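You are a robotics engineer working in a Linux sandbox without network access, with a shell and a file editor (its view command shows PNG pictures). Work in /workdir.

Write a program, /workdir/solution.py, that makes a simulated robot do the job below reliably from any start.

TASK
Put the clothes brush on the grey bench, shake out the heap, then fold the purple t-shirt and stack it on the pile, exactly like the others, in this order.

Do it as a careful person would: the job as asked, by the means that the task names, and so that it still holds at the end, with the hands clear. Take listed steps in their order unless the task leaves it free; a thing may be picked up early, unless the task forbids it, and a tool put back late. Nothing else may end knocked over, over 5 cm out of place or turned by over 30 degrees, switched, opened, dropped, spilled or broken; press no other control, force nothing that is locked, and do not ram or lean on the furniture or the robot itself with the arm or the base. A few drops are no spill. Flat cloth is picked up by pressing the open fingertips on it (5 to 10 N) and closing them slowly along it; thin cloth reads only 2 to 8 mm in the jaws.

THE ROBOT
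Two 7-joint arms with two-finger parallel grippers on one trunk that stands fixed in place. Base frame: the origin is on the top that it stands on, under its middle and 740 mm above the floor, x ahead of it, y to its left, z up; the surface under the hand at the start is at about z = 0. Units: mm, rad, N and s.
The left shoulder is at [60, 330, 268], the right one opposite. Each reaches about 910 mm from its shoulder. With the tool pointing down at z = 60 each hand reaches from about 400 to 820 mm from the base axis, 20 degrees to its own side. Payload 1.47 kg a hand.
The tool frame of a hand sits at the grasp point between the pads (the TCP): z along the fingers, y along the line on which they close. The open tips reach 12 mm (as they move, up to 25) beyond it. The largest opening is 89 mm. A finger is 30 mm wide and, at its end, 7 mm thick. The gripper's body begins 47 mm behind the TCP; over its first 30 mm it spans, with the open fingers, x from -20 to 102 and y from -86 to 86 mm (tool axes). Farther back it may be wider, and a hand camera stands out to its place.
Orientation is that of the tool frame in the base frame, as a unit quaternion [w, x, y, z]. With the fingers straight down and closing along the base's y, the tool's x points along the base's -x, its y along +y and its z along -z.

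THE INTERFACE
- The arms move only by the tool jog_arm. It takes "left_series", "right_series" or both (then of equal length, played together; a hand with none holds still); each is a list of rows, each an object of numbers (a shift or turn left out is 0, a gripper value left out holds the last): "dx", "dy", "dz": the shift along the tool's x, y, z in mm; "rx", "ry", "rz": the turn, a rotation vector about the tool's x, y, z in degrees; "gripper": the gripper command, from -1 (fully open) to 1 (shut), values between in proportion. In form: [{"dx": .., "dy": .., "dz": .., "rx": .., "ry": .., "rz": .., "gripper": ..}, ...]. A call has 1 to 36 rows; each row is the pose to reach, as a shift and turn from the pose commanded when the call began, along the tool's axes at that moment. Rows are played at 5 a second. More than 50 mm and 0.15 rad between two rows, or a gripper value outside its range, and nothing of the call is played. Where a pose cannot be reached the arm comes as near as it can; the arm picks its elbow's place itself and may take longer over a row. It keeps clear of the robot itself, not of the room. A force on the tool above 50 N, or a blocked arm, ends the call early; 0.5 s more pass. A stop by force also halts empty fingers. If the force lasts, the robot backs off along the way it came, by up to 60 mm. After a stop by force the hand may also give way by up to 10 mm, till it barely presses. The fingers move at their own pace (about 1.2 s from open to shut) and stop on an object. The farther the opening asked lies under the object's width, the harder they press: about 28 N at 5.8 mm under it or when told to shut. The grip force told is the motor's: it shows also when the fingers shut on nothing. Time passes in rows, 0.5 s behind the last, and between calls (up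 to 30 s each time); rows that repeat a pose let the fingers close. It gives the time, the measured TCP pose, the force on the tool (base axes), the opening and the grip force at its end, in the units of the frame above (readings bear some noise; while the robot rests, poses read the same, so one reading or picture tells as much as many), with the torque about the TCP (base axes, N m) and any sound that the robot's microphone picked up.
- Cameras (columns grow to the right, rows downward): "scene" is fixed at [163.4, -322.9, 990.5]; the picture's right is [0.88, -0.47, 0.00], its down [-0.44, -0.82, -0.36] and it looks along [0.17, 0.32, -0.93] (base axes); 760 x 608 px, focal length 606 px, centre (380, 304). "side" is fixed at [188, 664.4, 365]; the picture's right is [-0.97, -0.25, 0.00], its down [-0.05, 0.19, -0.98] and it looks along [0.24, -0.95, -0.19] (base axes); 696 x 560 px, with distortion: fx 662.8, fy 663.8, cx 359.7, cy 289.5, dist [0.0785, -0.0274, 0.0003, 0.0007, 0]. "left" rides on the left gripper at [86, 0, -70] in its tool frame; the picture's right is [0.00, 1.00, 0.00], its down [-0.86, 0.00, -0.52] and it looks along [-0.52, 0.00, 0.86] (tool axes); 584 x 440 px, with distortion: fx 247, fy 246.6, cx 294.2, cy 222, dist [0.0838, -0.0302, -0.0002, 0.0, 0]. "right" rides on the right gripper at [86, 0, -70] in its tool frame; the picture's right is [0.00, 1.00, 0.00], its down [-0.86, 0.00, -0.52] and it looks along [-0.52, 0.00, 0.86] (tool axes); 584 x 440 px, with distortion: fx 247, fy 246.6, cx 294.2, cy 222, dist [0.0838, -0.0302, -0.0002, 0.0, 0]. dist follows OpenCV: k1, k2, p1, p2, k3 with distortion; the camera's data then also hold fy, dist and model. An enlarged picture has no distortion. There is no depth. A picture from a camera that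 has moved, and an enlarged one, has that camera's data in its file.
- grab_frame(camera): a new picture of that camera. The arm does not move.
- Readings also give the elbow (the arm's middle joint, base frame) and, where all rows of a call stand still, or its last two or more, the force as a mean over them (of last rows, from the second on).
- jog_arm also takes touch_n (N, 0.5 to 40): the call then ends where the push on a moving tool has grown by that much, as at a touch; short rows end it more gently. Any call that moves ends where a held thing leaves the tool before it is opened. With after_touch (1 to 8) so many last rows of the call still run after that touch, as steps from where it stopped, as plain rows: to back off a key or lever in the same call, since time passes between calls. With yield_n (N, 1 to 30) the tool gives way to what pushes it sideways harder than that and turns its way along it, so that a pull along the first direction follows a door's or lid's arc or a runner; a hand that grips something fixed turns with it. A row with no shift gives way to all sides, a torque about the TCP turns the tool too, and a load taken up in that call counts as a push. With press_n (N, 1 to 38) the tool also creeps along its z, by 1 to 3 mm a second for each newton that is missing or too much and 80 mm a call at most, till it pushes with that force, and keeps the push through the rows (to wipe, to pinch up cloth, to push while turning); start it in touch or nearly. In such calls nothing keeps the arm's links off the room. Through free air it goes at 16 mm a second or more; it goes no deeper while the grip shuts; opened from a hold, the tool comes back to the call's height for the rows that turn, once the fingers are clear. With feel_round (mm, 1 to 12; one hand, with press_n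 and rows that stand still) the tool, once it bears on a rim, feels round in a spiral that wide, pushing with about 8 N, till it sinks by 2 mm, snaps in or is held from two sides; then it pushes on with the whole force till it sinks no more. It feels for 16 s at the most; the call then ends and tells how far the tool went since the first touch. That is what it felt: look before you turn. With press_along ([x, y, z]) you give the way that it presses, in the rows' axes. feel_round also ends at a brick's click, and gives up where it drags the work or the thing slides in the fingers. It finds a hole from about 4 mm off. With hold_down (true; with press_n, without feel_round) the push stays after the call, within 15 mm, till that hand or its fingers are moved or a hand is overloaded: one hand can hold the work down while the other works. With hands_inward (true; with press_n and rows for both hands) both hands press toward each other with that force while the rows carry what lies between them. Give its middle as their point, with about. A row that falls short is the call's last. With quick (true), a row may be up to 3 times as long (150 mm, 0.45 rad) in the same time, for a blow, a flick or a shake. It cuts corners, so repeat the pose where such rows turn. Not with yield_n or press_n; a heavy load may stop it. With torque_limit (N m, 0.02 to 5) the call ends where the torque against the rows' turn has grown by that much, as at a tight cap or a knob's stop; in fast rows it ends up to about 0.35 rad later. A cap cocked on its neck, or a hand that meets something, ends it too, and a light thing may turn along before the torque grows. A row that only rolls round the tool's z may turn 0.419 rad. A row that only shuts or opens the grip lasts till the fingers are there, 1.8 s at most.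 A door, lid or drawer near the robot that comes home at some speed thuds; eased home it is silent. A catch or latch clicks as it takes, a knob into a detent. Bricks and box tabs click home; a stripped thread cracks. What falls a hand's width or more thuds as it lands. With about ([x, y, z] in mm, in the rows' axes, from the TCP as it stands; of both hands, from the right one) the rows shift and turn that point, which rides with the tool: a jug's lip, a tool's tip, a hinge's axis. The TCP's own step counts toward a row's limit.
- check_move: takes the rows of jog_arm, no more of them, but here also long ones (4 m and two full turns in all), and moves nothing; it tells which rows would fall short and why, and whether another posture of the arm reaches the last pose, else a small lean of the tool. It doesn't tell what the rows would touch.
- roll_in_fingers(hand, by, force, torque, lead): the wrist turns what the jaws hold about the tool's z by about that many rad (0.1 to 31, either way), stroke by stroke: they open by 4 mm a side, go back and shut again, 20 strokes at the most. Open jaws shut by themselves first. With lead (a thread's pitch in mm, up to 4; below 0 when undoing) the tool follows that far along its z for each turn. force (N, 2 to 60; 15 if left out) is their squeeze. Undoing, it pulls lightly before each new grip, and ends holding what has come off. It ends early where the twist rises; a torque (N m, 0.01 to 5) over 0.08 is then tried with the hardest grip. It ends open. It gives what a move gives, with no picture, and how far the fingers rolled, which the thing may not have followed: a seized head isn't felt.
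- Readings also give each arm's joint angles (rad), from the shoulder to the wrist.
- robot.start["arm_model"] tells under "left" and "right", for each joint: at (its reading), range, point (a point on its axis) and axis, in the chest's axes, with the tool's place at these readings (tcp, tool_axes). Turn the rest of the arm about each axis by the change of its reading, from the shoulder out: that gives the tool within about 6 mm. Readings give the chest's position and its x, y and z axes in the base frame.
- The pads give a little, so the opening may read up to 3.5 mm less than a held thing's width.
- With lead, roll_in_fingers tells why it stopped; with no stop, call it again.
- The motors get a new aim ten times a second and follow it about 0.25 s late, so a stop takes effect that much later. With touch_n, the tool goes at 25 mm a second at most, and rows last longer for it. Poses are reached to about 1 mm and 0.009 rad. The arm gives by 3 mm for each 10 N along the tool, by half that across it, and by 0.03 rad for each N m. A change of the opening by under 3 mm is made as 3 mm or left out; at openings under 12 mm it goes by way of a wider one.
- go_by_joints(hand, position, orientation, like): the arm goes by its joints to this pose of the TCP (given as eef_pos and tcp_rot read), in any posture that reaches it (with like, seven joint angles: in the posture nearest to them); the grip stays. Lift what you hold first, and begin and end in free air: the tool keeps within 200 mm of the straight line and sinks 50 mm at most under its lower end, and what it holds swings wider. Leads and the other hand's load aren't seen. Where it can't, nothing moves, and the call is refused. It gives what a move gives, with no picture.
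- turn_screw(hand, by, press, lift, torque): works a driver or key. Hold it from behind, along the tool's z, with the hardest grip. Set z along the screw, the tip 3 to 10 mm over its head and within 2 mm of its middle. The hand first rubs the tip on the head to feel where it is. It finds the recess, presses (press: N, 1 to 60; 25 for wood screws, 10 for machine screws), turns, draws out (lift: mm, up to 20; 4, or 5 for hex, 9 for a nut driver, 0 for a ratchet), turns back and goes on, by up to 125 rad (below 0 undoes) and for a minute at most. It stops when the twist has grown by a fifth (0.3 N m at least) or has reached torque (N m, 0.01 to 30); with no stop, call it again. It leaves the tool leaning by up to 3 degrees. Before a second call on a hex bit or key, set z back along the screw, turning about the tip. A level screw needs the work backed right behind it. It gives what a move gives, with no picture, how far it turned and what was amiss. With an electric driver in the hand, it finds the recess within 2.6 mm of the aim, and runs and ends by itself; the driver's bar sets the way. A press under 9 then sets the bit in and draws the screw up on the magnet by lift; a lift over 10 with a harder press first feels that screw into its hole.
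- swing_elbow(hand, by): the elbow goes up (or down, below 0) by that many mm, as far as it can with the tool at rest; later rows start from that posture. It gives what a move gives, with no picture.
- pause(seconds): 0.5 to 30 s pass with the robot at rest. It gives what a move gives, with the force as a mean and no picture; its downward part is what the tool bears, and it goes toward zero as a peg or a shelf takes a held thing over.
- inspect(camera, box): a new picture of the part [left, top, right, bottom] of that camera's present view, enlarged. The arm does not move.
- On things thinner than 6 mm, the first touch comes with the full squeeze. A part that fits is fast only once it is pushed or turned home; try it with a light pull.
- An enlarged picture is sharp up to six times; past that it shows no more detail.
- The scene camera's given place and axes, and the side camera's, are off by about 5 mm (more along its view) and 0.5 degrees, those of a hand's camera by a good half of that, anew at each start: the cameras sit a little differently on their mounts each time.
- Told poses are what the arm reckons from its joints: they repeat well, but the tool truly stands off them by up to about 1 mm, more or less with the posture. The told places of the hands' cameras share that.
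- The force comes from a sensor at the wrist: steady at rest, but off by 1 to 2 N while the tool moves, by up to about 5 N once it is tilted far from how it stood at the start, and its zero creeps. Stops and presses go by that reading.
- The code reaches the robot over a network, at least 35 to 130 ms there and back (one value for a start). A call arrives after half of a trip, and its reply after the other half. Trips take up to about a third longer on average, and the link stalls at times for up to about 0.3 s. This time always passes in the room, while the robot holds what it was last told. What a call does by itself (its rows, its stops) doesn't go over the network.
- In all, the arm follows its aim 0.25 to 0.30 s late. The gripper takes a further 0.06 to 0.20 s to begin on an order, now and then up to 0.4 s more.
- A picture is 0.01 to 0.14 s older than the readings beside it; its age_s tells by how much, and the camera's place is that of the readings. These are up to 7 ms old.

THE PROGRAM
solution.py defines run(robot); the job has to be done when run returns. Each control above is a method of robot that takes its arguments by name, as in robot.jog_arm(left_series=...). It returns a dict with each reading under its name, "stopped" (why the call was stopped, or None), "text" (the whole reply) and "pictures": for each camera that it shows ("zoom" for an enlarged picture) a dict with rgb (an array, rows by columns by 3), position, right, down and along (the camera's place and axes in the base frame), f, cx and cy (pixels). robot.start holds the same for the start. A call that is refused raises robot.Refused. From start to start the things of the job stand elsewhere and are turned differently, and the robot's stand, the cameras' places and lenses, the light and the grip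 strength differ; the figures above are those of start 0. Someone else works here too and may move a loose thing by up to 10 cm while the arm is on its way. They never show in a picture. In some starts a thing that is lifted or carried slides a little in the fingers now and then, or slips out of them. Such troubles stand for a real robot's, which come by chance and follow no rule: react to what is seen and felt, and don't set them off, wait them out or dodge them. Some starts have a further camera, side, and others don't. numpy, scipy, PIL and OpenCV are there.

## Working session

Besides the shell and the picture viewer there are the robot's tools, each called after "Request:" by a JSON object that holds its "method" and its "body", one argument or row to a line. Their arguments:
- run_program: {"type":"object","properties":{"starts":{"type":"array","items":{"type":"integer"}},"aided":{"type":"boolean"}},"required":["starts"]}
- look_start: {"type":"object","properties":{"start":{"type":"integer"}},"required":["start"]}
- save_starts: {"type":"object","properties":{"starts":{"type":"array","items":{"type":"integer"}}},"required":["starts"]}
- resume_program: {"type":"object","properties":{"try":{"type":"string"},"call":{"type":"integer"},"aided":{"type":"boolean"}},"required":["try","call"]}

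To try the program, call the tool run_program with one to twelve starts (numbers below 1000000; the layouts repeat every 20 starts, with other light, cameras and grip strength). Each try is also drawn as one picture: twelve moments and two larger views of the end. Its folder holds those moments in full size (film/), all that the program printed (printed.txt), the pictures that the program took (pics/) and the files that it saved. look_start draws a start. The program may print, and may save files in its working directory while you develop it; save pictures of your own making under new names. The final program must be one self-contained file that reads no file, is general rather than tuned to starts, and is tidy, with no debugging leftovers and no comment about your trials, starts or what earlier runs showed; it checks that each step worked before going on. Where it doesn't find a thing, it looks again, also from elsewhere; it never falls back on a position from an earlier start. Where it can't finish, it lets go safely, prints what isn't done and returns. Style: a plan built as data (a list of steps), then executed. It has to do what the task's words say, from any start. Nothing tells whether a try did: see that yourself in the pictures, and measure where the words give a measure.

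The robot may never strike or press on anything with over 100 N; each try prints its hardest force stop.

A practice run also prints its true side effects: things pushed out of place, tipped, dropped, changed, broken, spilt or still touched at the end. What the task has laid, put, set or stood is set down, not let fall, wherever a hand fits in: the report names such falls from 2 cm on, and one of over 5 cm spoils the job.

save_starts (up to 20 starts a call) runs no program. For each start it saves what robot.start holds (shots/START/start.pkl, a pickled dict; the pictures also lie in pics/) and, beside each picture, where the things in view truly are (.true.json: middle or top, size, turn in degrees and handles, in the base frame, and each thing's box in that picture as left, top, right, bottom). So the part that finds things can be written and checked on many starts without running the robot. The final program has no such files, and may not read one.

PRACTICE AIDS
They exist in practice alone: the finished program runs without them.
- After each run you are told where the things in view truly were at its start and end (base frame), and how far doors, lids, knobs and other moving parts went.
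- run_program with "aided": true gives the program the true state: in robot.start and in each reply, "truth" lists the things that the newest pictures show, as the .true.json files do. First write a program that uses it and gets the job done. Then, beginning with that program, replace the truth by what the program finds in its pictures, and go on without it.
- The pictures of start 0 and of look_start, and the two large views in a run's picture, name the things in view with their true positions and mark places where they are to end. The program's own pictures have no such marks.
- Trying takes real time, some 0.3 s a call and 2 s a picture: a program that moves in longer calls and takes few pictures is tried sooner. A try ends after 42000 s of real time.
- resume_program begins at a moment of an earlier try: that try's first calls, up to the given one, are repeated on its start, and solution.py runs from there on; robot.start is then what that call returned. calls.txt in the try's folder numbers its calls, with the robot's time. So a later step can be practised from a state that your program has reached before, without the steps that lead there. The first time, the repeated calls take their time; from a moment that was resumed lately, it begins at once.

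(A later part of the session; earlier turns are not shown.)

```bash
cd /workdir && cat dev/p2.py dev/p3.py
```

```text
# ---------------------------------------------------------------- seeing
# The hand cameras' pictures are laid onto a level plane: row and column of that map are x and y.

CELL = 2.5
MAP_ORIGIN = np.array([-200.0, -1100.0])
MAP = np.stack(np.meshgrid(np.arange(MAP_ORIGIN[0], 850, CELL), np.arange(MAP_ORIGIN[1], 950, CELL), indexing="ij"), -1)
COLOURS = {                     # log(red / green) and log(blue / green), less those of the bench
    "bench": (0.01, -0.01), "shirt": (0.13, 0.48), "pile": (0.39, 0.22), "tray": (-0.38, 0.29),
    "board": (0.24, -0.39), "brush": (0.36, -0.32), "rag": (0.75, -1.05)}
OPEN_FINGER = np.array([        # one finger and half the gripper in a picture, in focal lengths from its middle
    [0.55, 0.14], [0.37, 0.14], [0.32, 0.40], [0.48, 0.74], [0.0, 0.74], [0.0, 1.0], [1.3, 1.0], [1.25, 0.84], [0.93, 0.55]])
SHUT_FINGER = np.array([[0.0, 0.03], [0.14, 0.03], [0.3, 0.5], [0.75, 0.8], [0.8, 1.0], [0.0, 1.0]])


def disc(diameter):
    size = 2 * round(diameter / CELL / 2) + 1
    return cv2.getStructuringElement(cv2.MORPH_ELLIPSE, (size, size))


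def opened(mask, diameter):
    return cv2.morphologyEx(mask.astype(np.uint8), cv2.MORPH_OPEN, disc(diameter)) > 0


def closed(mask, diameter):
    return cv2.morphologyEx(mask.astype(np.uint8), cv2.MORPH_CLOSE, disc(diameter)) > 0


def grown(mask, by):
    return cv2.dilate(mask.astype(np.uint8), disc(2 * by)) > 0


def area(mask):
    return np.count_nonzero(mask) * CELL ** 2


def to_cells(points):
    """Places as the (column, row) pairs that OpenCV draws with."""
    return np.round((np.asarray(points) - MAP_ORIGIN) / CELL)[..., ::-1].astype(np.int32)


def value_at(layer, points):
    cells = np.clip(to_cells(points), 0, [layer.shape[1] - 1, layer.shape[0] - 1])
    return layer[cells[..., 1], cells[..., 0]]


def filled(outline):
    return cv2.fillPoly(np.zeros(MAP.shape[:2], np.uint8), [to_cells(outline)], 1) > 0


def outlines(mask):
    """The outer outlines of a mask's patches, the largest first."""
    found, _ = cv2.findContours(mask.astype(np.uint8), cv2.RETR_EXTERNAL, cv2.CHAIN_APPROX_NONE)
    return [MAP_ORIGIN + CELL * line[:, 0, ::-1] for line in sorted(found, key=cv2.contourArea, reverse=True)]


def box_round(points, near_angle=None):
    """The rectangle that fits an outline best, along its longer side or the side nearest a given angle."""
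    def spread(angle):
        local = turned(points, -angle)
        low, high = np.percentile(local, [4, 96], axis=0)
        return np.minimum(np.abs(np.minimum(local - low, high - local).min(axis=1)), 12).mean(), angle, low, high
    _, angle, low, high = min((spread(angle) for angle in np.arange(-45, 45, 0.5)), key=lambda fit: fit[0])
    middle, size = turned((low + high) / 2, angle), high - low
    crosswise = size[1] > size[0] if near_angle is None else abs(wrap(angle - near_angle, 0, 180)) > 45
    if crosswise:
        angle, size = angle + 90, size[::-1]
    return Box(middle, tuple(size), wrap(angle, near_angle or 0.0, 180))


def project(picture, points):
    """The pixels of points in a picture, and their place in focal lengths from its middle."""
    offset = (points - picture["position"]).astype(np.float32)
    depth = np.maximum(offset @ np.float32(picture["along"]), 1)
    x, y = offset @ np.float32(picture["right"]) / depth, offset @ np.float32(picture["down"]) / depth
    k1, k2 = picture.get("dist", (0, 0))[:2]
    square = np.minimum(x * x + y * y, 2.6)
    scale = 1 + k1 * square + k2 * square * square
    return (np.float32(picture["cx"] + picture["f"] * scale * x),
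            np.float32(picture["cy"] + picture.get("fy", picture["f"]) * scale * y))


class View:
    """Hand camera pictures seen from above, as if everything lay at one height, or at those of a map.

    The top of a heap seems to lie beside it; carve keeps only what all pictures show as shirt.
    """

    def __init__(self, pictures, z, room, carve=False, fingers_open=True):
        self.room = room
        on_bench = room.beyond(MAP) < 0 if room else True
        points = np.dstack([MAP, np.full(MAP.shape[:2], z)])
        layers, weights = [], []
        for picture in pictures:
            u, v = project(picture, points)
            colour = np.log(cv2.GaussianBlur(picture["rgb"].astype(np.float32), (0, 0), 0.7) + 2)
            layer = cv2.remap(colour, u, v, cv2.INTER_LINEAR)
            free = cv2.remap(self.unmasked(picture, fingers_open), u, v, cv2.INTER_NEAREST) > 0
            free &= ~self.behind(picture.get("links", ()), np.asarray(picture["position"]), np.min(z))
            weight = free / length(points - picture["position"])
            layers.append(layer - self.bench_colour(layer[weight * on_bench > 0.8 * np.max(weight * on_bench)]))
            blue = layers[-1][..., 2] - layers[-1][..., 1]
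            weights.append(weight * np.where(carve & (np.abs(blue) < 0.12), 10, 1))
        best = np.argmax(weights, axis=0)
        colour = np.take_along_axis(np.array(layers), best[None, :, :, None], axis=0)[0]
        self.seen = np.max(weights, axis=0) > 0
        self.light = colour[..., 1]
        self.tint = colour[..., [0, 2]] - colour[..., [1]]
        self.kind = np.argmin([self.unlike(np.float32(tint)) for tint in COLOURS.values()], axis=0)

    def unlike(self, tint):
        """The distance from a colour, which a camera may show somewhat paler or stronger."""
        strength = np.clip(self.tint @ tint / (tint @ tint), 0.8, 1.3)
        return length(self.tint - strength[..., None] * tint)

    @staticmethod
    def unmasked(picture, fingers_open):
        free = np.ones(picture["rgb"].shape[:2], np.uint8)
        for side in (1, -1):
            corners = (OPEN_FINGER if fingers_open else SHUT_FINGER) * [side, 1] * picture["f"] + [picture["cx"], picture["cy"]]
            cv2.fillPoly(free, [corners.astype(np.int32)], 0)
        return free

    @staticmethod
    def behind(links, eye, z):
        """Where the arms' links, given as points along them, hide the plane."""
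        hidden = np.zeros(MAP.shape[:2], np.uint8)
        for point in links:
            if point[2] < eye[2] - 60:
                scale = (eye[2] - z) / (eye[2] - point[2])
                centre = eye[:2] + scale * (point[:2] - eye[:2])
                cv2.circle(hidden, to_cells(centre).tolist(), round(55 * scale / CELL), 1, -1)
        return hidden > 0

    @staticmethod
    def bench_colour(samples):
        """The bench is the commonest grey among the brighter samples."""
        samples = samples[samples[:, 1] > np.percentile(samples[:, 1], 25)][::5]
        tint = samples[:, [0, 2]] - samples[:, [1]]
        grey = np.array([0.02, -0.08])
        for radius in (0.22, 0.14, 0.08):
            distance = length(tint - grey)
            near = distance <= max(radius, np.percentile(distance, 3))
            grey = np.median(tint[near], axis=0)
        return np.median(samples[near, 1]) + np.float32([grey[0], 0, grey[1]])

    def mask(self, colour):
        """Where a colour is seen, on the bench or over one of its open edges."""
        walled = (MAP[..., 0] > self.room.back + 15) | (MAP[..., 1] < self.room.right)
        return self.seen & (self.kind == list(COLOURS).index(colour)) & ~walled & (self.room.beyond(MAP) < 100)


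def find_room(view):
    """The bench ends in a dark seam at the back wall, and in a change of colour at either side."""
    x, y = MAP[:, 0, 0], MAP[0, :, 1]
    ahead = np.abs(y) < 330
    rows = np.nonzero((x > 560) & (view.seen[:, ahead].mean(axis=1) > 0.7))[0]
    back = x[rows[np.argmin([np.median(view.light[row, ahead & view.seen[row]]) for row in rows])]] - 10
    band = (x > back - 260) & (x < back - 40)
    layers = cv2.GaussianBlur(np.dstack([view.light, view.tint]), (0, 0), 1.5)
    slope = (np.gradient(layers, axis=1) * ~grown(~view.seen, 12)[..., None])[band].mean(axis=0)
    edge = length(slope) * (np.abs(y - 20) > 250)
    trials = np.arange(-400, 250, CELL)
    score = sum(np.interp(trials + side * BENCH_SIZE[1] / 2, y, edge, 0, 0) for side in (1, -1))
    middle = trials[np.argmax(score)]
    return Room(back - BENCH_SIZE[0], back, middle - BENCH_SIZE[1] / 2, middle + BENCH_SIZE[1] / 2)


def find_box(view, colour, size, tolerance):
    """The patch of a colour whose rectangle is most like the given size, or None."""
    mask = opened(closed(view.mask(colour), 8), min(28, size[1] / 2))
    boxes = []
    for line in outlines(mask)[:4]:
        if len(line) * CELL > size[0]:
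            boxes.append(box_round(line[~value_at(grown(~view.seen, 6), line)] if len(line) > 200 else line))
    best = min(boxes, key=lambda box: np.abs(np.subtract(box.size, size)).max(), default=None)
    return best if best and np.abs(np.subtract(best.size, size)).max() < tolerance else None


def patch_middle(view, colour, otherwise):
    patches = outlines(opened(view.mask(colour), 20))
    return (patches[0].min(axis=0) + patches[0].max(axis=0)) / 2 if patches else otherwise


# ---------------------------------------------------------------- the shirt
# Places on the shirt are (down from the back of the neck, out from its middle line).

HALF_PATTERN = np.array([(-5, 0), (-17, 72), (2, 90), (44, 203), (154, 367), (276, 285), (255, 243), (652, 240)], float)
PATTERN = np.vstack([HALF_PATTERN, HALF_PATTERN[:0:-1] * [1, -1]])
LANDMARKS = {                   # where to pinch, the way into the cloth there, and how far off a hold may be
    "hem": ((623, 211), -135, 85), "shoulder": ((66, 190), -22, 85), "sleeve": ((170, 332), -78, 110)}
FOLD_ENDS = np.array([(54.0, 162.0), (626.0, 150.0)])       # where to pinch for a side fold: shoulder and hem
SLEEVE_GRIPS = np.array([(146, 310), (138, 295), (128, 280), (120, 266), (130, 252), (150, 248)], float)
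HEM_GRIPS = np.array([(625, 212), (618, 204), (605, 200), (595, 190)], float)
PRINT = Box(np.array([208.0, 0.0]), (120.0, 220.0), 0.0)
STEP = 8.0                      # between the points of an outline


def along_outline(line, smooth=0.0):
    """Even points along a closed line, and their outward normals."""
    ring = np.vstack([line, line[:1]])
    run = np.concatenate([[0], np.cumsum(length(np.diff(ring, axis=0)))])
    marks = np.arange(0, run[-1], STEP)

    def at(shift):
        return np.column_stack([np.interp(marks + shift, run, axis, period=run[-1]) for axis in ring.T])
    tangent = at(5 + smooth) - at(-5 - smooth)
    winding = np.sign(cv2.contourArea(line.astype(np.float32), True))
    return at(0), turned(tangent / np.maximum(length(tangent), 1e-6)[:, None], -90 * winding)


def depth_map(mask):
    """The distance from a mask's edge: above zero inside it, below zero outside."""
    inside, outside = (cv2.distanceTransform(part.astype(np.uint8), cv2.DIST_L2, 5) for part in (mask, ~mask))
    return CELL * (inside - outside)


SEAM, SEAM_NORMALS = along_outline(PATTERN)
PATTERN_DEPTH = depth_map(filled(PATTERN))
FABRIC = MAP[::8, ::8][PATTERN_DEPTH[::8, ::8] > 0]
FABRIC_CELL = (8 * CELL) ** 2


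@dataclass
class Placement:
    """Where the flat pattern lies; sign is -1 for a part that lies turned over."""
    origin: np.ndarray
    angle: float
    sign: int = 1

    def turn(self, vectors):
        return turned(np.asarray(vectors) * [1, self.sign], self.angle)

    def place(self, points):
        return self.origin + self.turn(points)

    def on_shirt(self, places):
        return turned(np.asarray(places) - self.origin, -self.angle) * [1, self.sign]


@dataclass
class Hold:
    """How the shirt was last laid: the ends of the held line, as it would lie with no slack."""
    ends: np.ndarray
    trail: np.ndarray           # from that line toward the rest of the shirt
    slack: float                # how far short of that line the hands let go

    def depth(self, places):
        return (np.asarray(places) - self.ends[0]) @ self.trail

    def mirrored(self, places):
        return places - 2 * self.depth(places)[..., None] * self.trail

    def flap(self, main):
        """The placement of what hung on the other side of the line."""
        return Placement(self.mirrored(main.origin), 2 * bearing(self.trail) + 180 - main.angle, -main.sign)


class Shirt:
    """The shirt as a view shows it."""

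    def __init__(self, view):
        lines = outlines(closed(opened(view.mask("shirt"), 6), 12))
        if not lines or area(filled(lines[0])) < 6000:
            raise Trouble("the purple t-shirt is not in sight")
        self.view = view
        self.mask = filled(lines[0])
        self.depth = depth_map(self.mask)
        self.points = MAP[::2, ::2][self.mask[::2, ::2]]
        edge, normals = along_outline(lines[0], smooth=4)
        true_edge = ~value_at(grown(~view.seen, 10), edge)
        self.hidden = STEP * np.count_nonzero(~true_edge)
        self.edge, self.normals = edge[true_edge], normals[true_edge]
        self.tree = cKDTree(np.hstack([self.edge, 25 * self.normals]))
        self.print = self.printed()

    def tip(self, toward):
        """The farthest point in a direction, the way into the cloth from there, and the area around it."""
        reach = self.points @ toward
        tip = self.points[reach > reach.max() - 4].mean(axis=0)
        near = self.points[length(self.points - tip) < 60]
        return tip, bearing(near.mean(axis=0) - tip), len(near) * (2 * CELL) ** 2

    def inside(self, place, depth):
        """The point nearest to a place that lies so deep within the outline."""
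        deep = self.points[value_at(self.depth, self.points) >= min(depth, self.depth.max() - 5)]
        return deep[np.argmin(length(deep - place))]

    def folded(self, near_angle):
        """The rectangle round the folded shirt, along the line midway between its sides."""
        box = box_round(self.edge, near_angle)
        local, outward_across = box.local(self.edge), self.normals @ direction(box.angle + 90)
        sides = [local[(side * outward_across > 0.85) & (side * local[:, 1] > box.size[1] / 4)] for side in (1, -1)]
        if min(map(len, sides)) < 12:
            raise Trouble("the folded shirt has no straight sides")
        angle = box.angle + math.degrees(np.mean([np.polyfit(*side.T, 1)[0] for side in sides]))
        low, high = np.percentile(turned(self.edge, -angle), [1, 99], axis=0)
        return Box(turned((low + high) / 2, angle), tuple(high - low), angle)

    def printed(self):
        """The places of the dark print, which is on the front."""
        light = cv2.GaussianBlur(self.view.light, (0, 0), 1.0)
        around = cv2.morphologyEx(np.where(self.mask, light, -9).astype(np.float32), cv2.MORPH_CLOSE, disc(70))
        blue = cv2.GaussianBlur(self.view.tint[..., 1], (0, 0), 1.5)
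        dark = (around - light > 0.27) & (blue < 0.85 * np.median(blue[self.mask]))
        return MAP[opened(dark & (self.depth > 5) & self.view.seen, 18)]

    def gaps(self, placement):
        """How far each point of the pattern's edge is from a like piece of outline, and from which."""
        return self.tree.query(np.hstack([placement.place(SEAM), 25 * placement.turn(SEAM_NORMALS)]))

    def settle(self, placement, weights, scales=(30, 22, 16, 12, 10, 10)):
        """Draw the weighted part of the pattern's edge onto the outline."""
        for scale in scales:
            gap, index = self.gaps(placement)
            weight = weights * np.exp(-(gap / scale) ** 2 / 2)
            points, normals = placement.place(SEAM), self.normals[index]
            centre = np.average(points, axis=0, weights=weights + 1e-9)
            slopes = np.column_stack([normals, (turned(points - centre, 90) * normals).sum(axis=1) / 200])
            errors = ((self.edge[index] - points) * normals).sum(axis=1)
            shift = np.linalg.solve((slopes.T * weight) @ slopes + np.eye(3), (slopes.T * weight) @ errors)
            angle = math.degrees(shift[2] / 200)
            placement = Placement(centre + shift[:2] + turned(placement.origin - centre, angle),
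                                  placement.angle + angle, placement.sign)
        return placement

    def guesses(self, count=48):
        """Placements for which many pieces of the outline vote."""
        found = []
        for angle in range(0, 360, 4):
            outer, inner = np.nonzero(self.normals @ turned(SEAM_NORMALS, angle).T > 0.96)
            origins = self.edge[outer] - turned(SEAM, angle)[inner]
            votes, xs, ys = np.histogram2d(*origins.T, bins=[np.arange(-400, 1200, 12), np.arange(-1200, 1400, 12)])
            votes = cv2.GaussianBlur(votes, (0, 0), 1.0)
            rows, columns = np.nonzero(votes == cv2.dilate(votes, np.ones((7, 7))))
            for peak in np.argsort(-votes[rows, columns])[:4]:
                found.append((votes[rows[peak], columns[peak]], Placement(np.array([xs[rows[peak]], ys[columns[peak]]]) + 6.0, angle)))
        chosen = []
        for _, guess in sorted(found, key=lambda item: -item[0]):
            if len(chosen) < count and all(length(guess.place(FOLD_ENDS) - other.place(FOLD_ENDS)).max() > 60 for other in chosen):
                chosen.append(guess)
        return chosen


class Fit:
    """The pattern, folded along the line by which it was held, laid over the shirt's outline."""

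    def __init__(self, shirt, hold, guess):
        self.shirt, self.hold = shirt, hold
        self.main = shirt.settle(guess, self.flat(guess))
        self.flap = shirt.settle(hold.flap(self.main), self.flat(hold.flap(self.main)), scales=(25, 18, 12, 10))
        self.main, self.flap = sorted((self.main, self.flap), key=lambda part: -np.sum(hold.depth(part.place(FABRIC)) > 0))
        self.held = self.main.on_shirt(hold.ends)
        matched = np.zeros(len(shirt.edge))
        missing, covered = 0.0, np.zeros(len(shirt.points[::16]), bool)
        for part in (self.main, self.flap):
            gap, index = shirt.gaps(part)
            np.maximum.at(matched, index, self.flat(part) * np.exp(-(gap / 9) ** 2 / 2))
            fabric = part.place(FABRIC)
            fabric = fabric[(hold.depth(fabric) > hold.slack + 30) & value_at(shirt.view.seen, fabric)]
            missing += np.clip(-value_at(shirt.depth, fabric) / 25, 0, 1).sum() * FABRIC_CELL
            covered |= value_at(PATTERN_DEPTH, part.on_shirt(shirt.points[::16])) > -12
        extra = np.count_nonzero(~covered & (hold.depth(shirt.points[::16]) > 2 * hold.slack + 30)) * FABRIC_CELL
        inset = value_at(PATTERN_DEPTH, self.held)
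        astray = np.maximum(np.abs(inset - 20) - 35, 0).sum()
        misprinted = np.all([PRINT.distance(part.on_shirt(shirt.print)) > 25 for part in (self.main, self.flap)], axis=0)
        misprinted &= hold.depth(shirt.print) > 2 * hold.slack + 30
        self.score = STEP * matched.sum() - (missing / 2 + extra) / 80 - 3 * astray - area(misprinted) / 10

    @classmethod
    def best(cls, shirt, hold):
        return max((cls(shirt, hold, guess) for guess in shirt.guesses()), key=lambda fit: fit.score)

    def flat(self, part):
        """Which points of the pattern's edge lie clear of the held line in this part."""
        return (self.hold.depth(part.place(SEAM)) > self.hold.slack + 15).astype(float)

    def locate(self, point, spread=130, share=0.55):
        """The placement around a point of the shirt, if the outline bears it out there."""
        part = self.main if self.hold.depth(self.main.place(point)) > 0 else self.flap
        away = length(SEAM - point)
        local = self.shirt.settle(part, self.flat(part) * np.exp(-(away / spread) ** 2 / 2))
        borne_out = np.mean(self.shirt.gaps(local)[0][away < 80] < 15) > share
        return local if borne_out and value_at(self.shirt.depth, local.place(point)) > 10 else None

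    def spots(self):
        """The landmarks that can be pinched: (name, side) -> place, way into the cloth, and doubt."""
        spots = {}
        for (name, (point, inward, tolerance)), side in itertools.product(LANDMARKS.items(), (1, -1)):
            point = np.multiply(point, [1, side])
            off = length(self.held - point)
            if off.min() < tolerance:
                end = self.hold.ends[np.argmin(off)] + self.hold.slack * self.hold.trail
                place = self.shirt.inside(end, 16)
                near = self.shirt.points[length(self.shirt.points - place) < 70]
                spots[name, side] = place, bearing(near.mean(axis=0) - place), off.min() / 100
            elif local := self.locate(point):
                other = self.flap if local.sign == self.main.sign else self.main
                overlap = value_at(PATTERN_DEPTH, other.on_shirt(local.place(point))) > -10
                spots[name, side] = local.place(point), bearing(local.turn(direction(inward * side))), 1.0 * overlap
        return spots

    def free_side(self):
        """The side of the shirt away from the held line, if that line runs down the other side."""
        side = -np.sign(self.held[:, 1].mean())
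        lengthwise = abs(self.hold.trail @ direction(self.main.angle)) < 0.4
        return side if lengthwise and -side * self.held[:, 1].mean() > 90 else None

    def fold_ends(self):
        """The shoulder and hem ends of the free side's fold line, if the shirt lies spread with its hem to the right."""
        if not self.free_side():
            return None
        points = FOLD_ENDS * [1, self.free_side()]
        parts = [self.locate(point, spread=170, share=0.42) for point in points]
        if not all(parts):
            return None
        ends = np.array([part.place(point) for part, point in zip(parts, points)])
        return ends if -45 < ends[0, 1] - ends[1, 1] - length(points[1] - points[0]) < 30 else None

    def face_up(self):
        return area(PRINT.distance(self.main.on_shirt(self.shirt.print)) < 20) > 450
```

```bash
cd /workdir && sed -n 1,360p dev/p4.py
```

```text
# ---------------------------------------------------------------- the job

BRUSH_SIZE, BRUSH_HEIGHT = (122.0, 42.0), 30.0
TRAY_SIZE, TRAY_HEIGHT = (310.0, 230.0), 50.0
PILE_SEEN, PILE_HEIGHT = (340.0, 276.0), 44.0       # the pile's top, short of the collar's points
PACKET = (362.0, 284.0)                             # the folded shirt
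PINCH_OPENING = 60.0
PLEAT = 20.0                    # a fold comes to lie so far beyond the fingertips that laid it
HANG_X = 235.0                  # the shirt hangs clear of the arms' feet here
COLLAR_Y = 260.0                # the right hand still reaches the collar here
SCOOP = dict(hem_bite=38.0, hem_thick=7.0, hem_slant=9.0, bite=42.0, thick=13.0, slant=24.0, force=4.0, inset=30.0, short=17.0, arc=145.0,
             end_slant=5.0, grip=12.0, touch=-200.0, finish=125.0, start_slant=40.0, crowd=115.0, sag=0.0, held=12.0)


class Job:
    def __init__(self, robot):
        self.robot = robot
        self.arms = Arms(robot)
        self.room = self.pile = self.lane = self.hem_y = None
        self.tray_place = self.tray_home = None
        self.hold = self.fit = self.corner = self.seen = self.strip = self.packet = None
        self.stacked = False
        self.face_up = False        # known from an earlier sight of the print, which a flap may hide

    # ------------------------------------------------------------ looking

    def picture(self, hand):
        """A picture by a hand's camera, with points along the links that may stand in its way."""
        reply = self.robot.grab_frame(camera=hand)
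        links = []
        for arm in HANDS:
            position, turn = self.arms.tcp(arm)
            joints = [SHOULDER[arm] * [1, 1, 0], SHOULDER[arm], self.arms.now[arm + "_elbow"], position - turn.apply([0, 0, 247])]
            for start, end in itertools.pairwise(joints + [position] * (arm != hand)):
                links += list(np.linspace(start, end, 8))
        return {**reply["pictures"][hand], "links": links}

    def look(self, places, z=340.0, heading=None):
        """Pictures from above a place for each hand named."""
        paths = {}
        for hand, place in places.items():
            facing = outward(hand, place) if heading is None else heading
            offset = place - 84 * direction(facing) - SHOULDER[hand][:2]
            place = SHOULDER[hand][:2] + np.clip(length(offset) + 34, 340, 700) * direction(bearing(offset))
            paths[hand] = [{"z": max(self.arms.pose(hand)[2], min(z, 200))},
                           {"place": place, "z": z, "heading": facing, "lean": 22, **UPRIGHT, "opening": WIDE_OPEN}]
        self.arms.move(paths)
        return [self.picture(hand) for hand in places]

    def rest(self, *hands):
        """Move hands up and aside, out of the other one's way."""
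        places = {"left": np.array([270.0, 590.0]), "right": np.array([300.0, max(-560.0, self.room.right + 160)])}
        self.arms.move({hand: [{"z": max(self.arms.pose(hand)[2], 160)},
                               {"place": places[hand], "z": 310, "heading": outward(hand, places[hand]), **UPRIGHT, "opening": WIDE_OPEN}]
                        for hand in hands})

    def work_with(self, hand):
        self.rest(*(other for other in HANDS if other != hand))
        return hand

    def find(self, what, hand, near, size, heights, tolerance=28):
        """Find a thing by its colour and size, from above a place and else from around it."""
        for shift in ((0, 0), (20, 20), (-70, 70), (70, -70), (0, 150)):
            pictures = self.look({hand: near + shift})
            for top, lies_there in heights:
                view = View(pictures, top - 2, self.room)
                box = find_box(view, what, size, tolerance)
                if box and lies_there(box.middle):
                    return box, top
            near = patch_middle(view, what, near) if size[1] > 100 else near
        raise Trouble(f"the {what} is not in sight")

    def on_pile(self, place):
        return self.pile.distance(place) < 0

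    def floor(self, place):
        return PILE_HEIGHT * self.on_pile(place)

    def see_shirt(self, z=5.0, heaped=False):
        """Look over the whole lane with both hands; again from elsewhere if a part was hidden."""
        middle, pictures = np.array([self.room.back - 220, self.hem_y + 335]), []
        for shift, apart in (([0, 0], 190), ([-130, 0], 260), ([-60, -260], 190)):
            pictures += self.look({hand: middle + shift + [0, SIDE[hand] * apart] for hand in HANDS}, heading=0)
            if heaped and len(pictures) < 4:
                continue
            view = View(pictures, z, self.room, carve=heaped)
            if area(opened(view.mask("shirt"), 20)) > 15000 and Shirt(view).hidden < 60:
                break
        return Shirt(view)

    def find_pile(self, near):
        top, _ = self.find("pile", self.work_with("right"), near, PILE_SEEN, [(PILE_HEIGHT, lambda _: True)])
        self.pile = Box(top.middle, PACKET, top.angle)

    def survey(self):
        for hand in sorted(HANDS, key=lambda hand: -SIDE[hand] * self.arms.pose(hand)[1]):
            pose = np.array([415, 20 + 350 * SIDE[hand], 375, 0, 24, 0, 0.0])
            self.arms.unwind(hand, pose[:3], orientation(hand, pose))
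        pictures = [self.picture(hand) for hand in HANDS]
        self.room = self.arms.room = find_room(View(pictures, 0.0, None))
        view = View(pictures, 0.0, self.room)
        ends = {"pile": self.room.right + 350, "tray": self.room.left - 200}
        rough = {what: patch_middle(view, what, np.array([self.room.back - 350, y])) for what, y in ends.items()}
        self.find_pile(rough["pile"])
        self.tray_place = rough["tray"]
        self.lane = (self.pile.corners()[:, 1].max() + 10, self.room.left - 5)
        self.hem_y = max(self.lane[0] + 22, min(-130, self.room.left - 650))

    # ------------------------------------------------------------ the brush and the tray

    def grasp(self, hand, place, heading, z, opening, width):
        """Take a rigid thing from above."""
        self.arms.move({hand: [{"place": place, "z": max(z + 130, 220), "heading": heading, **UPRIGHT, "opening": opening},
                               {"z": z + 45, "speed": STEADY}]}, speed=STEADY)
        if not self.arms.move({hand: [{"z": z}]}, speed=5, touch_n=6):
            self.arms.move({hand: [{"opening": 0}, {}, {}]}, speed=SLOW)
            if width[0] < self.arms.gap(hand) < width[1]:
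                self.arms.holding.add(hand)
                return
        self.arms.move({hand: [{"opening": opening}, {}, {"z": z + 120}]}, speed=STEADY)
        raise Trouble("the fingers did not close on the thing")

    def set_down(self, hand, z, opening):
        """Lower what the hand holds till it stands, at about z, and let go."""
        self.arms.move({hand: [{"z": min(z + 18, self.arms.pose(hand)[2])}]}, speed=SLOW)
        self.arms.move({hand: [{"z": max(z - 20, 3)}]}, speed=3, touch_n=2)
        self.arms.move({hand: [{"opening": opening}, {}, {}, {"z": z + 110}]}, speed=SLOW)

    def find_brush(self, near):
        return self.find("brush", "right", near, BRUSH_SIZE,
                         [(PILE_HEIGHT + BRUSH_HEIGHT, self.on_pile), (BRUSH_HEIGHT, lambda _: True)], tolerance=22)

    def free_place(self):
        """A clear place for the brush, right of the pile, and its heading there."""
        view = View(self.look({"right": np.array([self.room.back - 230, max(self.pile.middle[1] - 230, self.room.right + 140)])}), 0.0, self.room)
        bare = opened(view.mask("bench"), 6)
        clearance = depth_map(closed(bare, 10) & (MAP[..., 0] < self.room.back) & (self.pile.distance(MAP) > 20))
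        options = []
        for x, y, axis in itertools.product(np.arange(250, self.room.back - 90, 15),
                                            np.arange(self.room.right + 60, self.pile.middle[1] - 120, 15), (0, 45, 90, 135)):
            place = np.array([x, y])
            room = value_at(clearance, place + np.outer([-45, 0, 45], direction(axis))).min()
            options.append((min(room, 75) - self.pile.distance(place) / 10, room, place, heading_along("right", place, axis)))
        for _, room, place, heading in sorted(options, key=lambda option: -option[0]):
            if room > 40 and self.room.strain("right", place, heading) == 0:
                return place, heading
        raise Trouble("the bench has no free place for the brush")

    def put_brush_on_bench(self):
        place, heading = self.free_place()
        brush, top = self.find_brush(self.pile.at(0, 70))
        z = top - BRUSH_HEIGHT + 6
        self.grasp("right", brush.middle, heading_along("right", brush.middle, brush.angle), z, 80, (26, 50))
        self.arms.move({"right": [{"z": PILE_HEIGHT + 24}, {"place": place, "heading": heading}]}, speed=SLOW)
        self.set_down("right", 6, 66)
        brush, top = self.find_brush(place)
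        if top > BRUSH_HEIGHT or brush.middle[1] > self.pile.middle[1] or self.pile.distance(brush.corners()).min() < 5:
            raise Trouble("the brush does not lie clear of the pile")

    def parking_side(self):
        return 1 if self.room.left > 660 else -1

    def find_tray(self):
        hand = self.work_with("left" if self.tray_place[1] > -100 else "right")
        tray, _ = self.find("tray", hand, self.tray_place, TRAY_SIZE,
                            [(PILE_HEIGHT + TRAY_HEIGHT, self.on_pile), (TRAY_HEIGHT, lambda _: True)])
        return Box(tray.middle, TRAY_SIZE, wrap(tray.angle, 45 * self.parking_side(), 180))

    def tray_grip(self, tray, goal):
        """The strain, the hand, the wall and the turn for carrying the tray by the middle of a long wall."""
        options = []
        for hand, side, half_turn in itertools.product(HANDS, (1, -1), (0, 180)):
            wall = side * (TRAY_SIZE[1] / 2 - 4)
            strain = sum(self.room.strain(hand, box.at(0, wall), box.angle + half_turn, z=60) for box in (tray, goal))
            options.append((strain - SIDE[hand] * side + half_turn / 90, hand, wall, half_turn))
        return min(options)

    def carry_tray(self, tray, goal):
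        """The way leads round the foot of the arm that carries, and high over the shirt."""
        _, hand, wall, half_turn = self.tray_grip(tray, goal)
        foot, path = SHOULDER[self.work_with(hand)][:2], []
        ends = [(outward(hand, box.middle), length(box.middle - foot), box.angle, 230 if box.middle[0] > 280 else 120) for box in (tray, goal)]
        for around, radius, angle, z in np.linspace(*ends, 7):
            middle = np.clip(foot + radius * direction(around), [-200, self.room.right + 210], [self.room.back - 210, 1000])
            path.append({"place": Box(middle, TRAY_SIZE, angle).at(0, wall), "z": z, "heading": angle + half_turn})
        path[0]["place"], path[-1]["place"] = tray.at(0, wall), goal.at(0, wall)
        self.grasp(hand, path[0]["place"], path[0]["heading"], self.floor(tray.middle) + 16, 45, (0.8, 8))
        self.arms.move({hand: [{"z": self.floor(tray.middle) + 50, "speed": SLOW}, *path]}, speed=40)
        self.set_down(hand, self.floor(goal.middle) + 16, 45)
        self.tray_place = goal.middle

    def bring_tray(self, tray, goal, relay):
        """Move the tray till it stands at the goal; by way of a relay place if no hand reaches both."""
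        for _ in range(4):
            if length(tray.middle - goal.middle) < 20 and abs(tray.angle - goal.angle) < 10:
                return
            stops = [stop for stop in (goal, relay) if self.tray_grip(tray, stop)[0] < math.inf]
            if not stops:
                break
            self.carry_tray(tray, stops[0])
            tray = self.find_tray()
        raise Trouble("the tray does not get to its place")

    def park_tray(self):
        """The shirt needs the tray's place too, so the tray waits beside the foot of an arm."""
        tray, side = self.find_tray(), self.parking_side()
        self.tray_home = self.tray_home or tray
        wall = np.array([[TRAY_SIZE[1] / 2, 590 * side + along] for along in np.linspace(-155, 155, 12)])
        x = next((x for x in np.arange(30.0, -10.0, -5.0) if self.pile.distance(wall + [x, 0]).min() > 45), -10.0)
        self.bring_tray(tray, Box(np.array([x, 590.0 * side]), TRAY_SIZE, 90.0 * side), Box(self.pile.at(0, 10), TRAY_SIZE, self.pile.angle))

    def return_tray(self):
        relay = Box(np.array([self.room.back - 330, max(self.lane[0] + 170, 0)]), TRAY_SIZE, 0.0)
        self.bring_tray(self.find_tray(), self.tray_home, relay)

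    # ------------------------------------------------------------ handling cloth

    def easiest(self, hand, place, axis, freedom=90):
        """The strain and heading of the best pinch at a place, with the jaws closing about across an axis."""
        options = []
        for off in sorted(range(-freedom, freedom + 1, 15), key=abs):
            heading = heading_along(hand, place, axis + off)
            options.append((self.room.strain(hand, place, heading) + abs(off) / 3, heading))
        return min(options)

    def pinch(self, spots, top=5.0, opening=PINCH_OPENING):
        """Press the open fingertips on the cloth and close them along it. spots: hand -> (place, heading)."""
        if any(self.room.strain(hand, *spot) == math.inf for hand, spot in spots.items()):
            raise Trouble("the place to pinch is out of reach")
        self.arms.move({hand: [{"place": place, "z": top + 130, "heading": heading, **UPRIGHT, "opening": opening}]
                        for hand, (place, heading) in spots.items()})
        self.arms.move(dict.fromkeys(spots, [{"z": top + 4}]), speed=STEADY)
        self.arms.move({hand: [{}, {"opening": 0}, {}] for hand in spots}, speed=STEADY, press_n=6)
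        self.check_caught(spots)

    def check_caught(self, hands):
        if min(map(self.arms.gap, hands)) < 1.2:
            raise Trouble("the fingers caught no cloth")
        self.arms.holding |= set(hands)

    def scoop_path(self, hand, place, inward, bite, thickness, steepest):
        """The inner finger rests on the cloth at a place, while the outer one slides up to it along the bench."""
        gaps = np.arange(min(bite + 20, 86), 15.0, -6.0)
        slant = np.minimum(np.arcsin(thickness / (gaps + FINGER)), math.radians(steepest))
        beyond = np.interp(gaps, *FINGER_REACH) - TIP
        back = gaps / 2 * np.cos(slant) + beyond * np.sin(slant)
        z = (gaps / 2 + FINGER) * np.sin(slant) + beyond * np.cos(slant)
        heading = wrap(inward - 90, 0, 180)
        for tilt in sorted(range(-24, 25, 2), key=abs):
            poses = np.column_stack([place - np.outer(back, direction(inward)), z + abs(tilt) / 4, np.tile([heading, 0, tilt], (len(gaps), 1)),
                                     np.sign(wrap(inward - heading)) * np.degrees(slant), gaps])
            if np.min(self.room.margins(hand, poses)) >= 0:
                return [{name: pose[index] for name, index in Arms.POSE.items()} for pose in poses]
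        raise Trouble("the place to scoop is out of reach")

    def scoop(self, spots, *how):
        """Take all the layers at an end of the folded shirt; a pinch from above would get only the top ones."""
        paths = {hand: self.scoop_path(hand, place, *how) for hand, place in spots.items()}
        self.arms.move({hand: [{**path[0], "z": 135}] for hand, path in paths.items()})
        self.arms.move({hand: [{"z": path[0]["z"] + 6}] for hand, path in paths.items()}, speed=STEADY)
        self.arms.move({hand: [{}] * 5 for hand in paths}, speed=STEADY, press_n=SCOOP["force"])
        for hand, path in paths.items():
            offset = self.arms.pose(hand)[2] - path[0]["z"]
            for waypoint in path:
                waypoint["z"] += min(offset, 1.5)
        self.arms.move({hand: [*path[1:], {"opening": 0, "z": path[-1]["z"] + 2}, {}, {}] for hand, path in paths.items()}, speed=STEADY)
        self.check_caught(spots)

    def lay(self, start, end, slope_from, low, width=None):
        """Let what hangs from the bar come down at 45 degrees between two places, and let go of it."""
        run = length(end - start)
        slope = min(run, slope_from - low)
        width = width or self.arms.bar()[5]
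        self.arms.carry([{"place": start, "z": slope_from},
                         {"place": start + (end - start) * slope / run, "z": slope_from - slope},
                         {"place": end, "z": low, "width": width, "speed": SLOW}, {},
                         {"opening": 36}, {}, {"z": low + 90}])

    @staticmethod
    def smoothing_release(place, z, toward):
        """Waypoints that open the hands and stroke the end of the cloth over as they leave."""
        return [{"place": place, "z": z, "speed": SLOW}, {}, {"opening": 30}, {},
                {"place": place + 25 * direction(toward), "z": z + 22, "speed": SLOW}, {"z": z + 100, "slant": 0}]

    def note_hold(self, middle, width, trail, slack=0.0):
        trail = np.array([trail, 0.0])
        self.face_up = False
        self.hold = Hold(middle - slack * trail + np.outer([1, -1], [0, width / 2]), trail, slack)

    # ------------------------------------------------------------ shaking out

    def pinch_edge(self, angles):
        """Take the shirt by the most pointed bit of its edge, in one of some directions. Returns whether it is a corner."""
        shirt = self.see_shirt(z=10, heaped=True)
        options = []
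        for angle in angles:
            tip, inward, bulk = shirt.tip(direction(angle))
            strain, heading = self.easiest("left", tip + 28 * direction(inward), inward)
            options.append((bulk / 100 + strain / 2 + 40 * (abs(self.pile.distance(tip)) < 70), angle, tip, inward, heading, bulk))
        _, _, tip, inward, heading, bulk = min(options)
        self.rest("right")
        try:
            self.pinch({"left": (tip + 28 * direction(inward), heading)}, top=self.floor(tip) + 10)
        except Trouble:
            self.arms.move({"left": [{"z": 150, "opening": PINCH_OPENING}]})
            self.pinch({"left": (tip + 70 * direction(inward), heading)}, top=self.floor(tip) + 15)
            return False
        return bulk < 3600 and area(shirt.mask) > 110000

    def shake_and_trail(self, high, low):
        """Shake the shirt in the left hand, and lower it along the bench, so that its lowest end lies apart."""
        start = np.array([min(270.0, self.room.back - 410), max(self.lane[0] + 110, -150.0)])
        end = np.array([370.0, min(start[1] + high - low, self.room.left - 150)])
        half_way = np.array([start[0], (start[1] + end[1]) / 2])
        up, down = {"z": high}, {"z": high - 110}
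        self.arms.move({"left": [{"place": start + [20, 60], "z": 500, "heading": outward("left", start)}, {"place": start, **up},
                                 down, down, up, up, down, down, up, up, up, {"z": high - 40, "speed": 55},
                                 {"place": half_way, "z": (high + low) / 2 - 30, "speed": 55},
                                 {"place": end, "z": low, "heading": outward("left", end), "speed": 55}]})
        return start, end

    def pinch_tail(self, start, end):
        """Take the end of the trailed shirt with the right hand, if it hung at full length."""
        view = View(self.look({"right": np.minimum(start + 0.3 * (end - start), [400, 130])}, z=280, heading=0), 6.0, self.room)
        if area(opened(view.mask("shirt"), 20)) < 15000:
            return False
        tip, inward, _ = Shirt(view).tip(direction(bearing(start - end)))
        place = tip + 26 * direction(inward)
        strain, heading = self.easiest("right", place, inward)
        if length(place - end) < 0.6 * length(start - end) or strain == math.inf:
            return False
        self.pinch({"right": (place, heading)}, top=8)
        return True

    def take_off_pile(self):
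        """A shirt that came to lie badly on the pile goes back onto the bench."""
        view = View(self.look({self.work_with("right"): self.pile.middle}, z=370), PILE_HEIGHT + 12, self.room)
        if area(view.mask("shirt") & (self.pile.distance(MAP) < 0)) > 15000:
            place = Shirt(view).inside(self.pile.at(90, 90), 35)
            self.pinch({"right": (place, self.easiest("right", place, self.pile.angle)[1])}, top=self.floor(place) + 15)
            lane = np.array([370, min(self.hem_y + 360, 300)])
            self.arms.move({"right": [{"z": 340}, {"place": lane, "z": 300, "heading": 45},
                                      {"z": 50}, {"opening": 60}, {}, {"z": 220}]}, speed=70)
        self.stacked = False

    def shake_out(self):
        """The lowest point of a hanging shirt is a corner, so end with a corner in each hand."""
        if self.stacked:
            self.take_off_pile()
        corner, self.corner = self.corner, None
        if corner:
            self.pinch({self.work_with("left"): corner})
        by_corner = bool(corner) or self.pinch_edge(range(-180, 180, 15))
        for _ in range(4):
            start, end = self.shake_and_trail(*((840, 300) if by_corner else (740, 160)))
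            if by_corner and self.pinch_tail(start, end):
                self.stretch(540)
                return self.lay_away(470)
```

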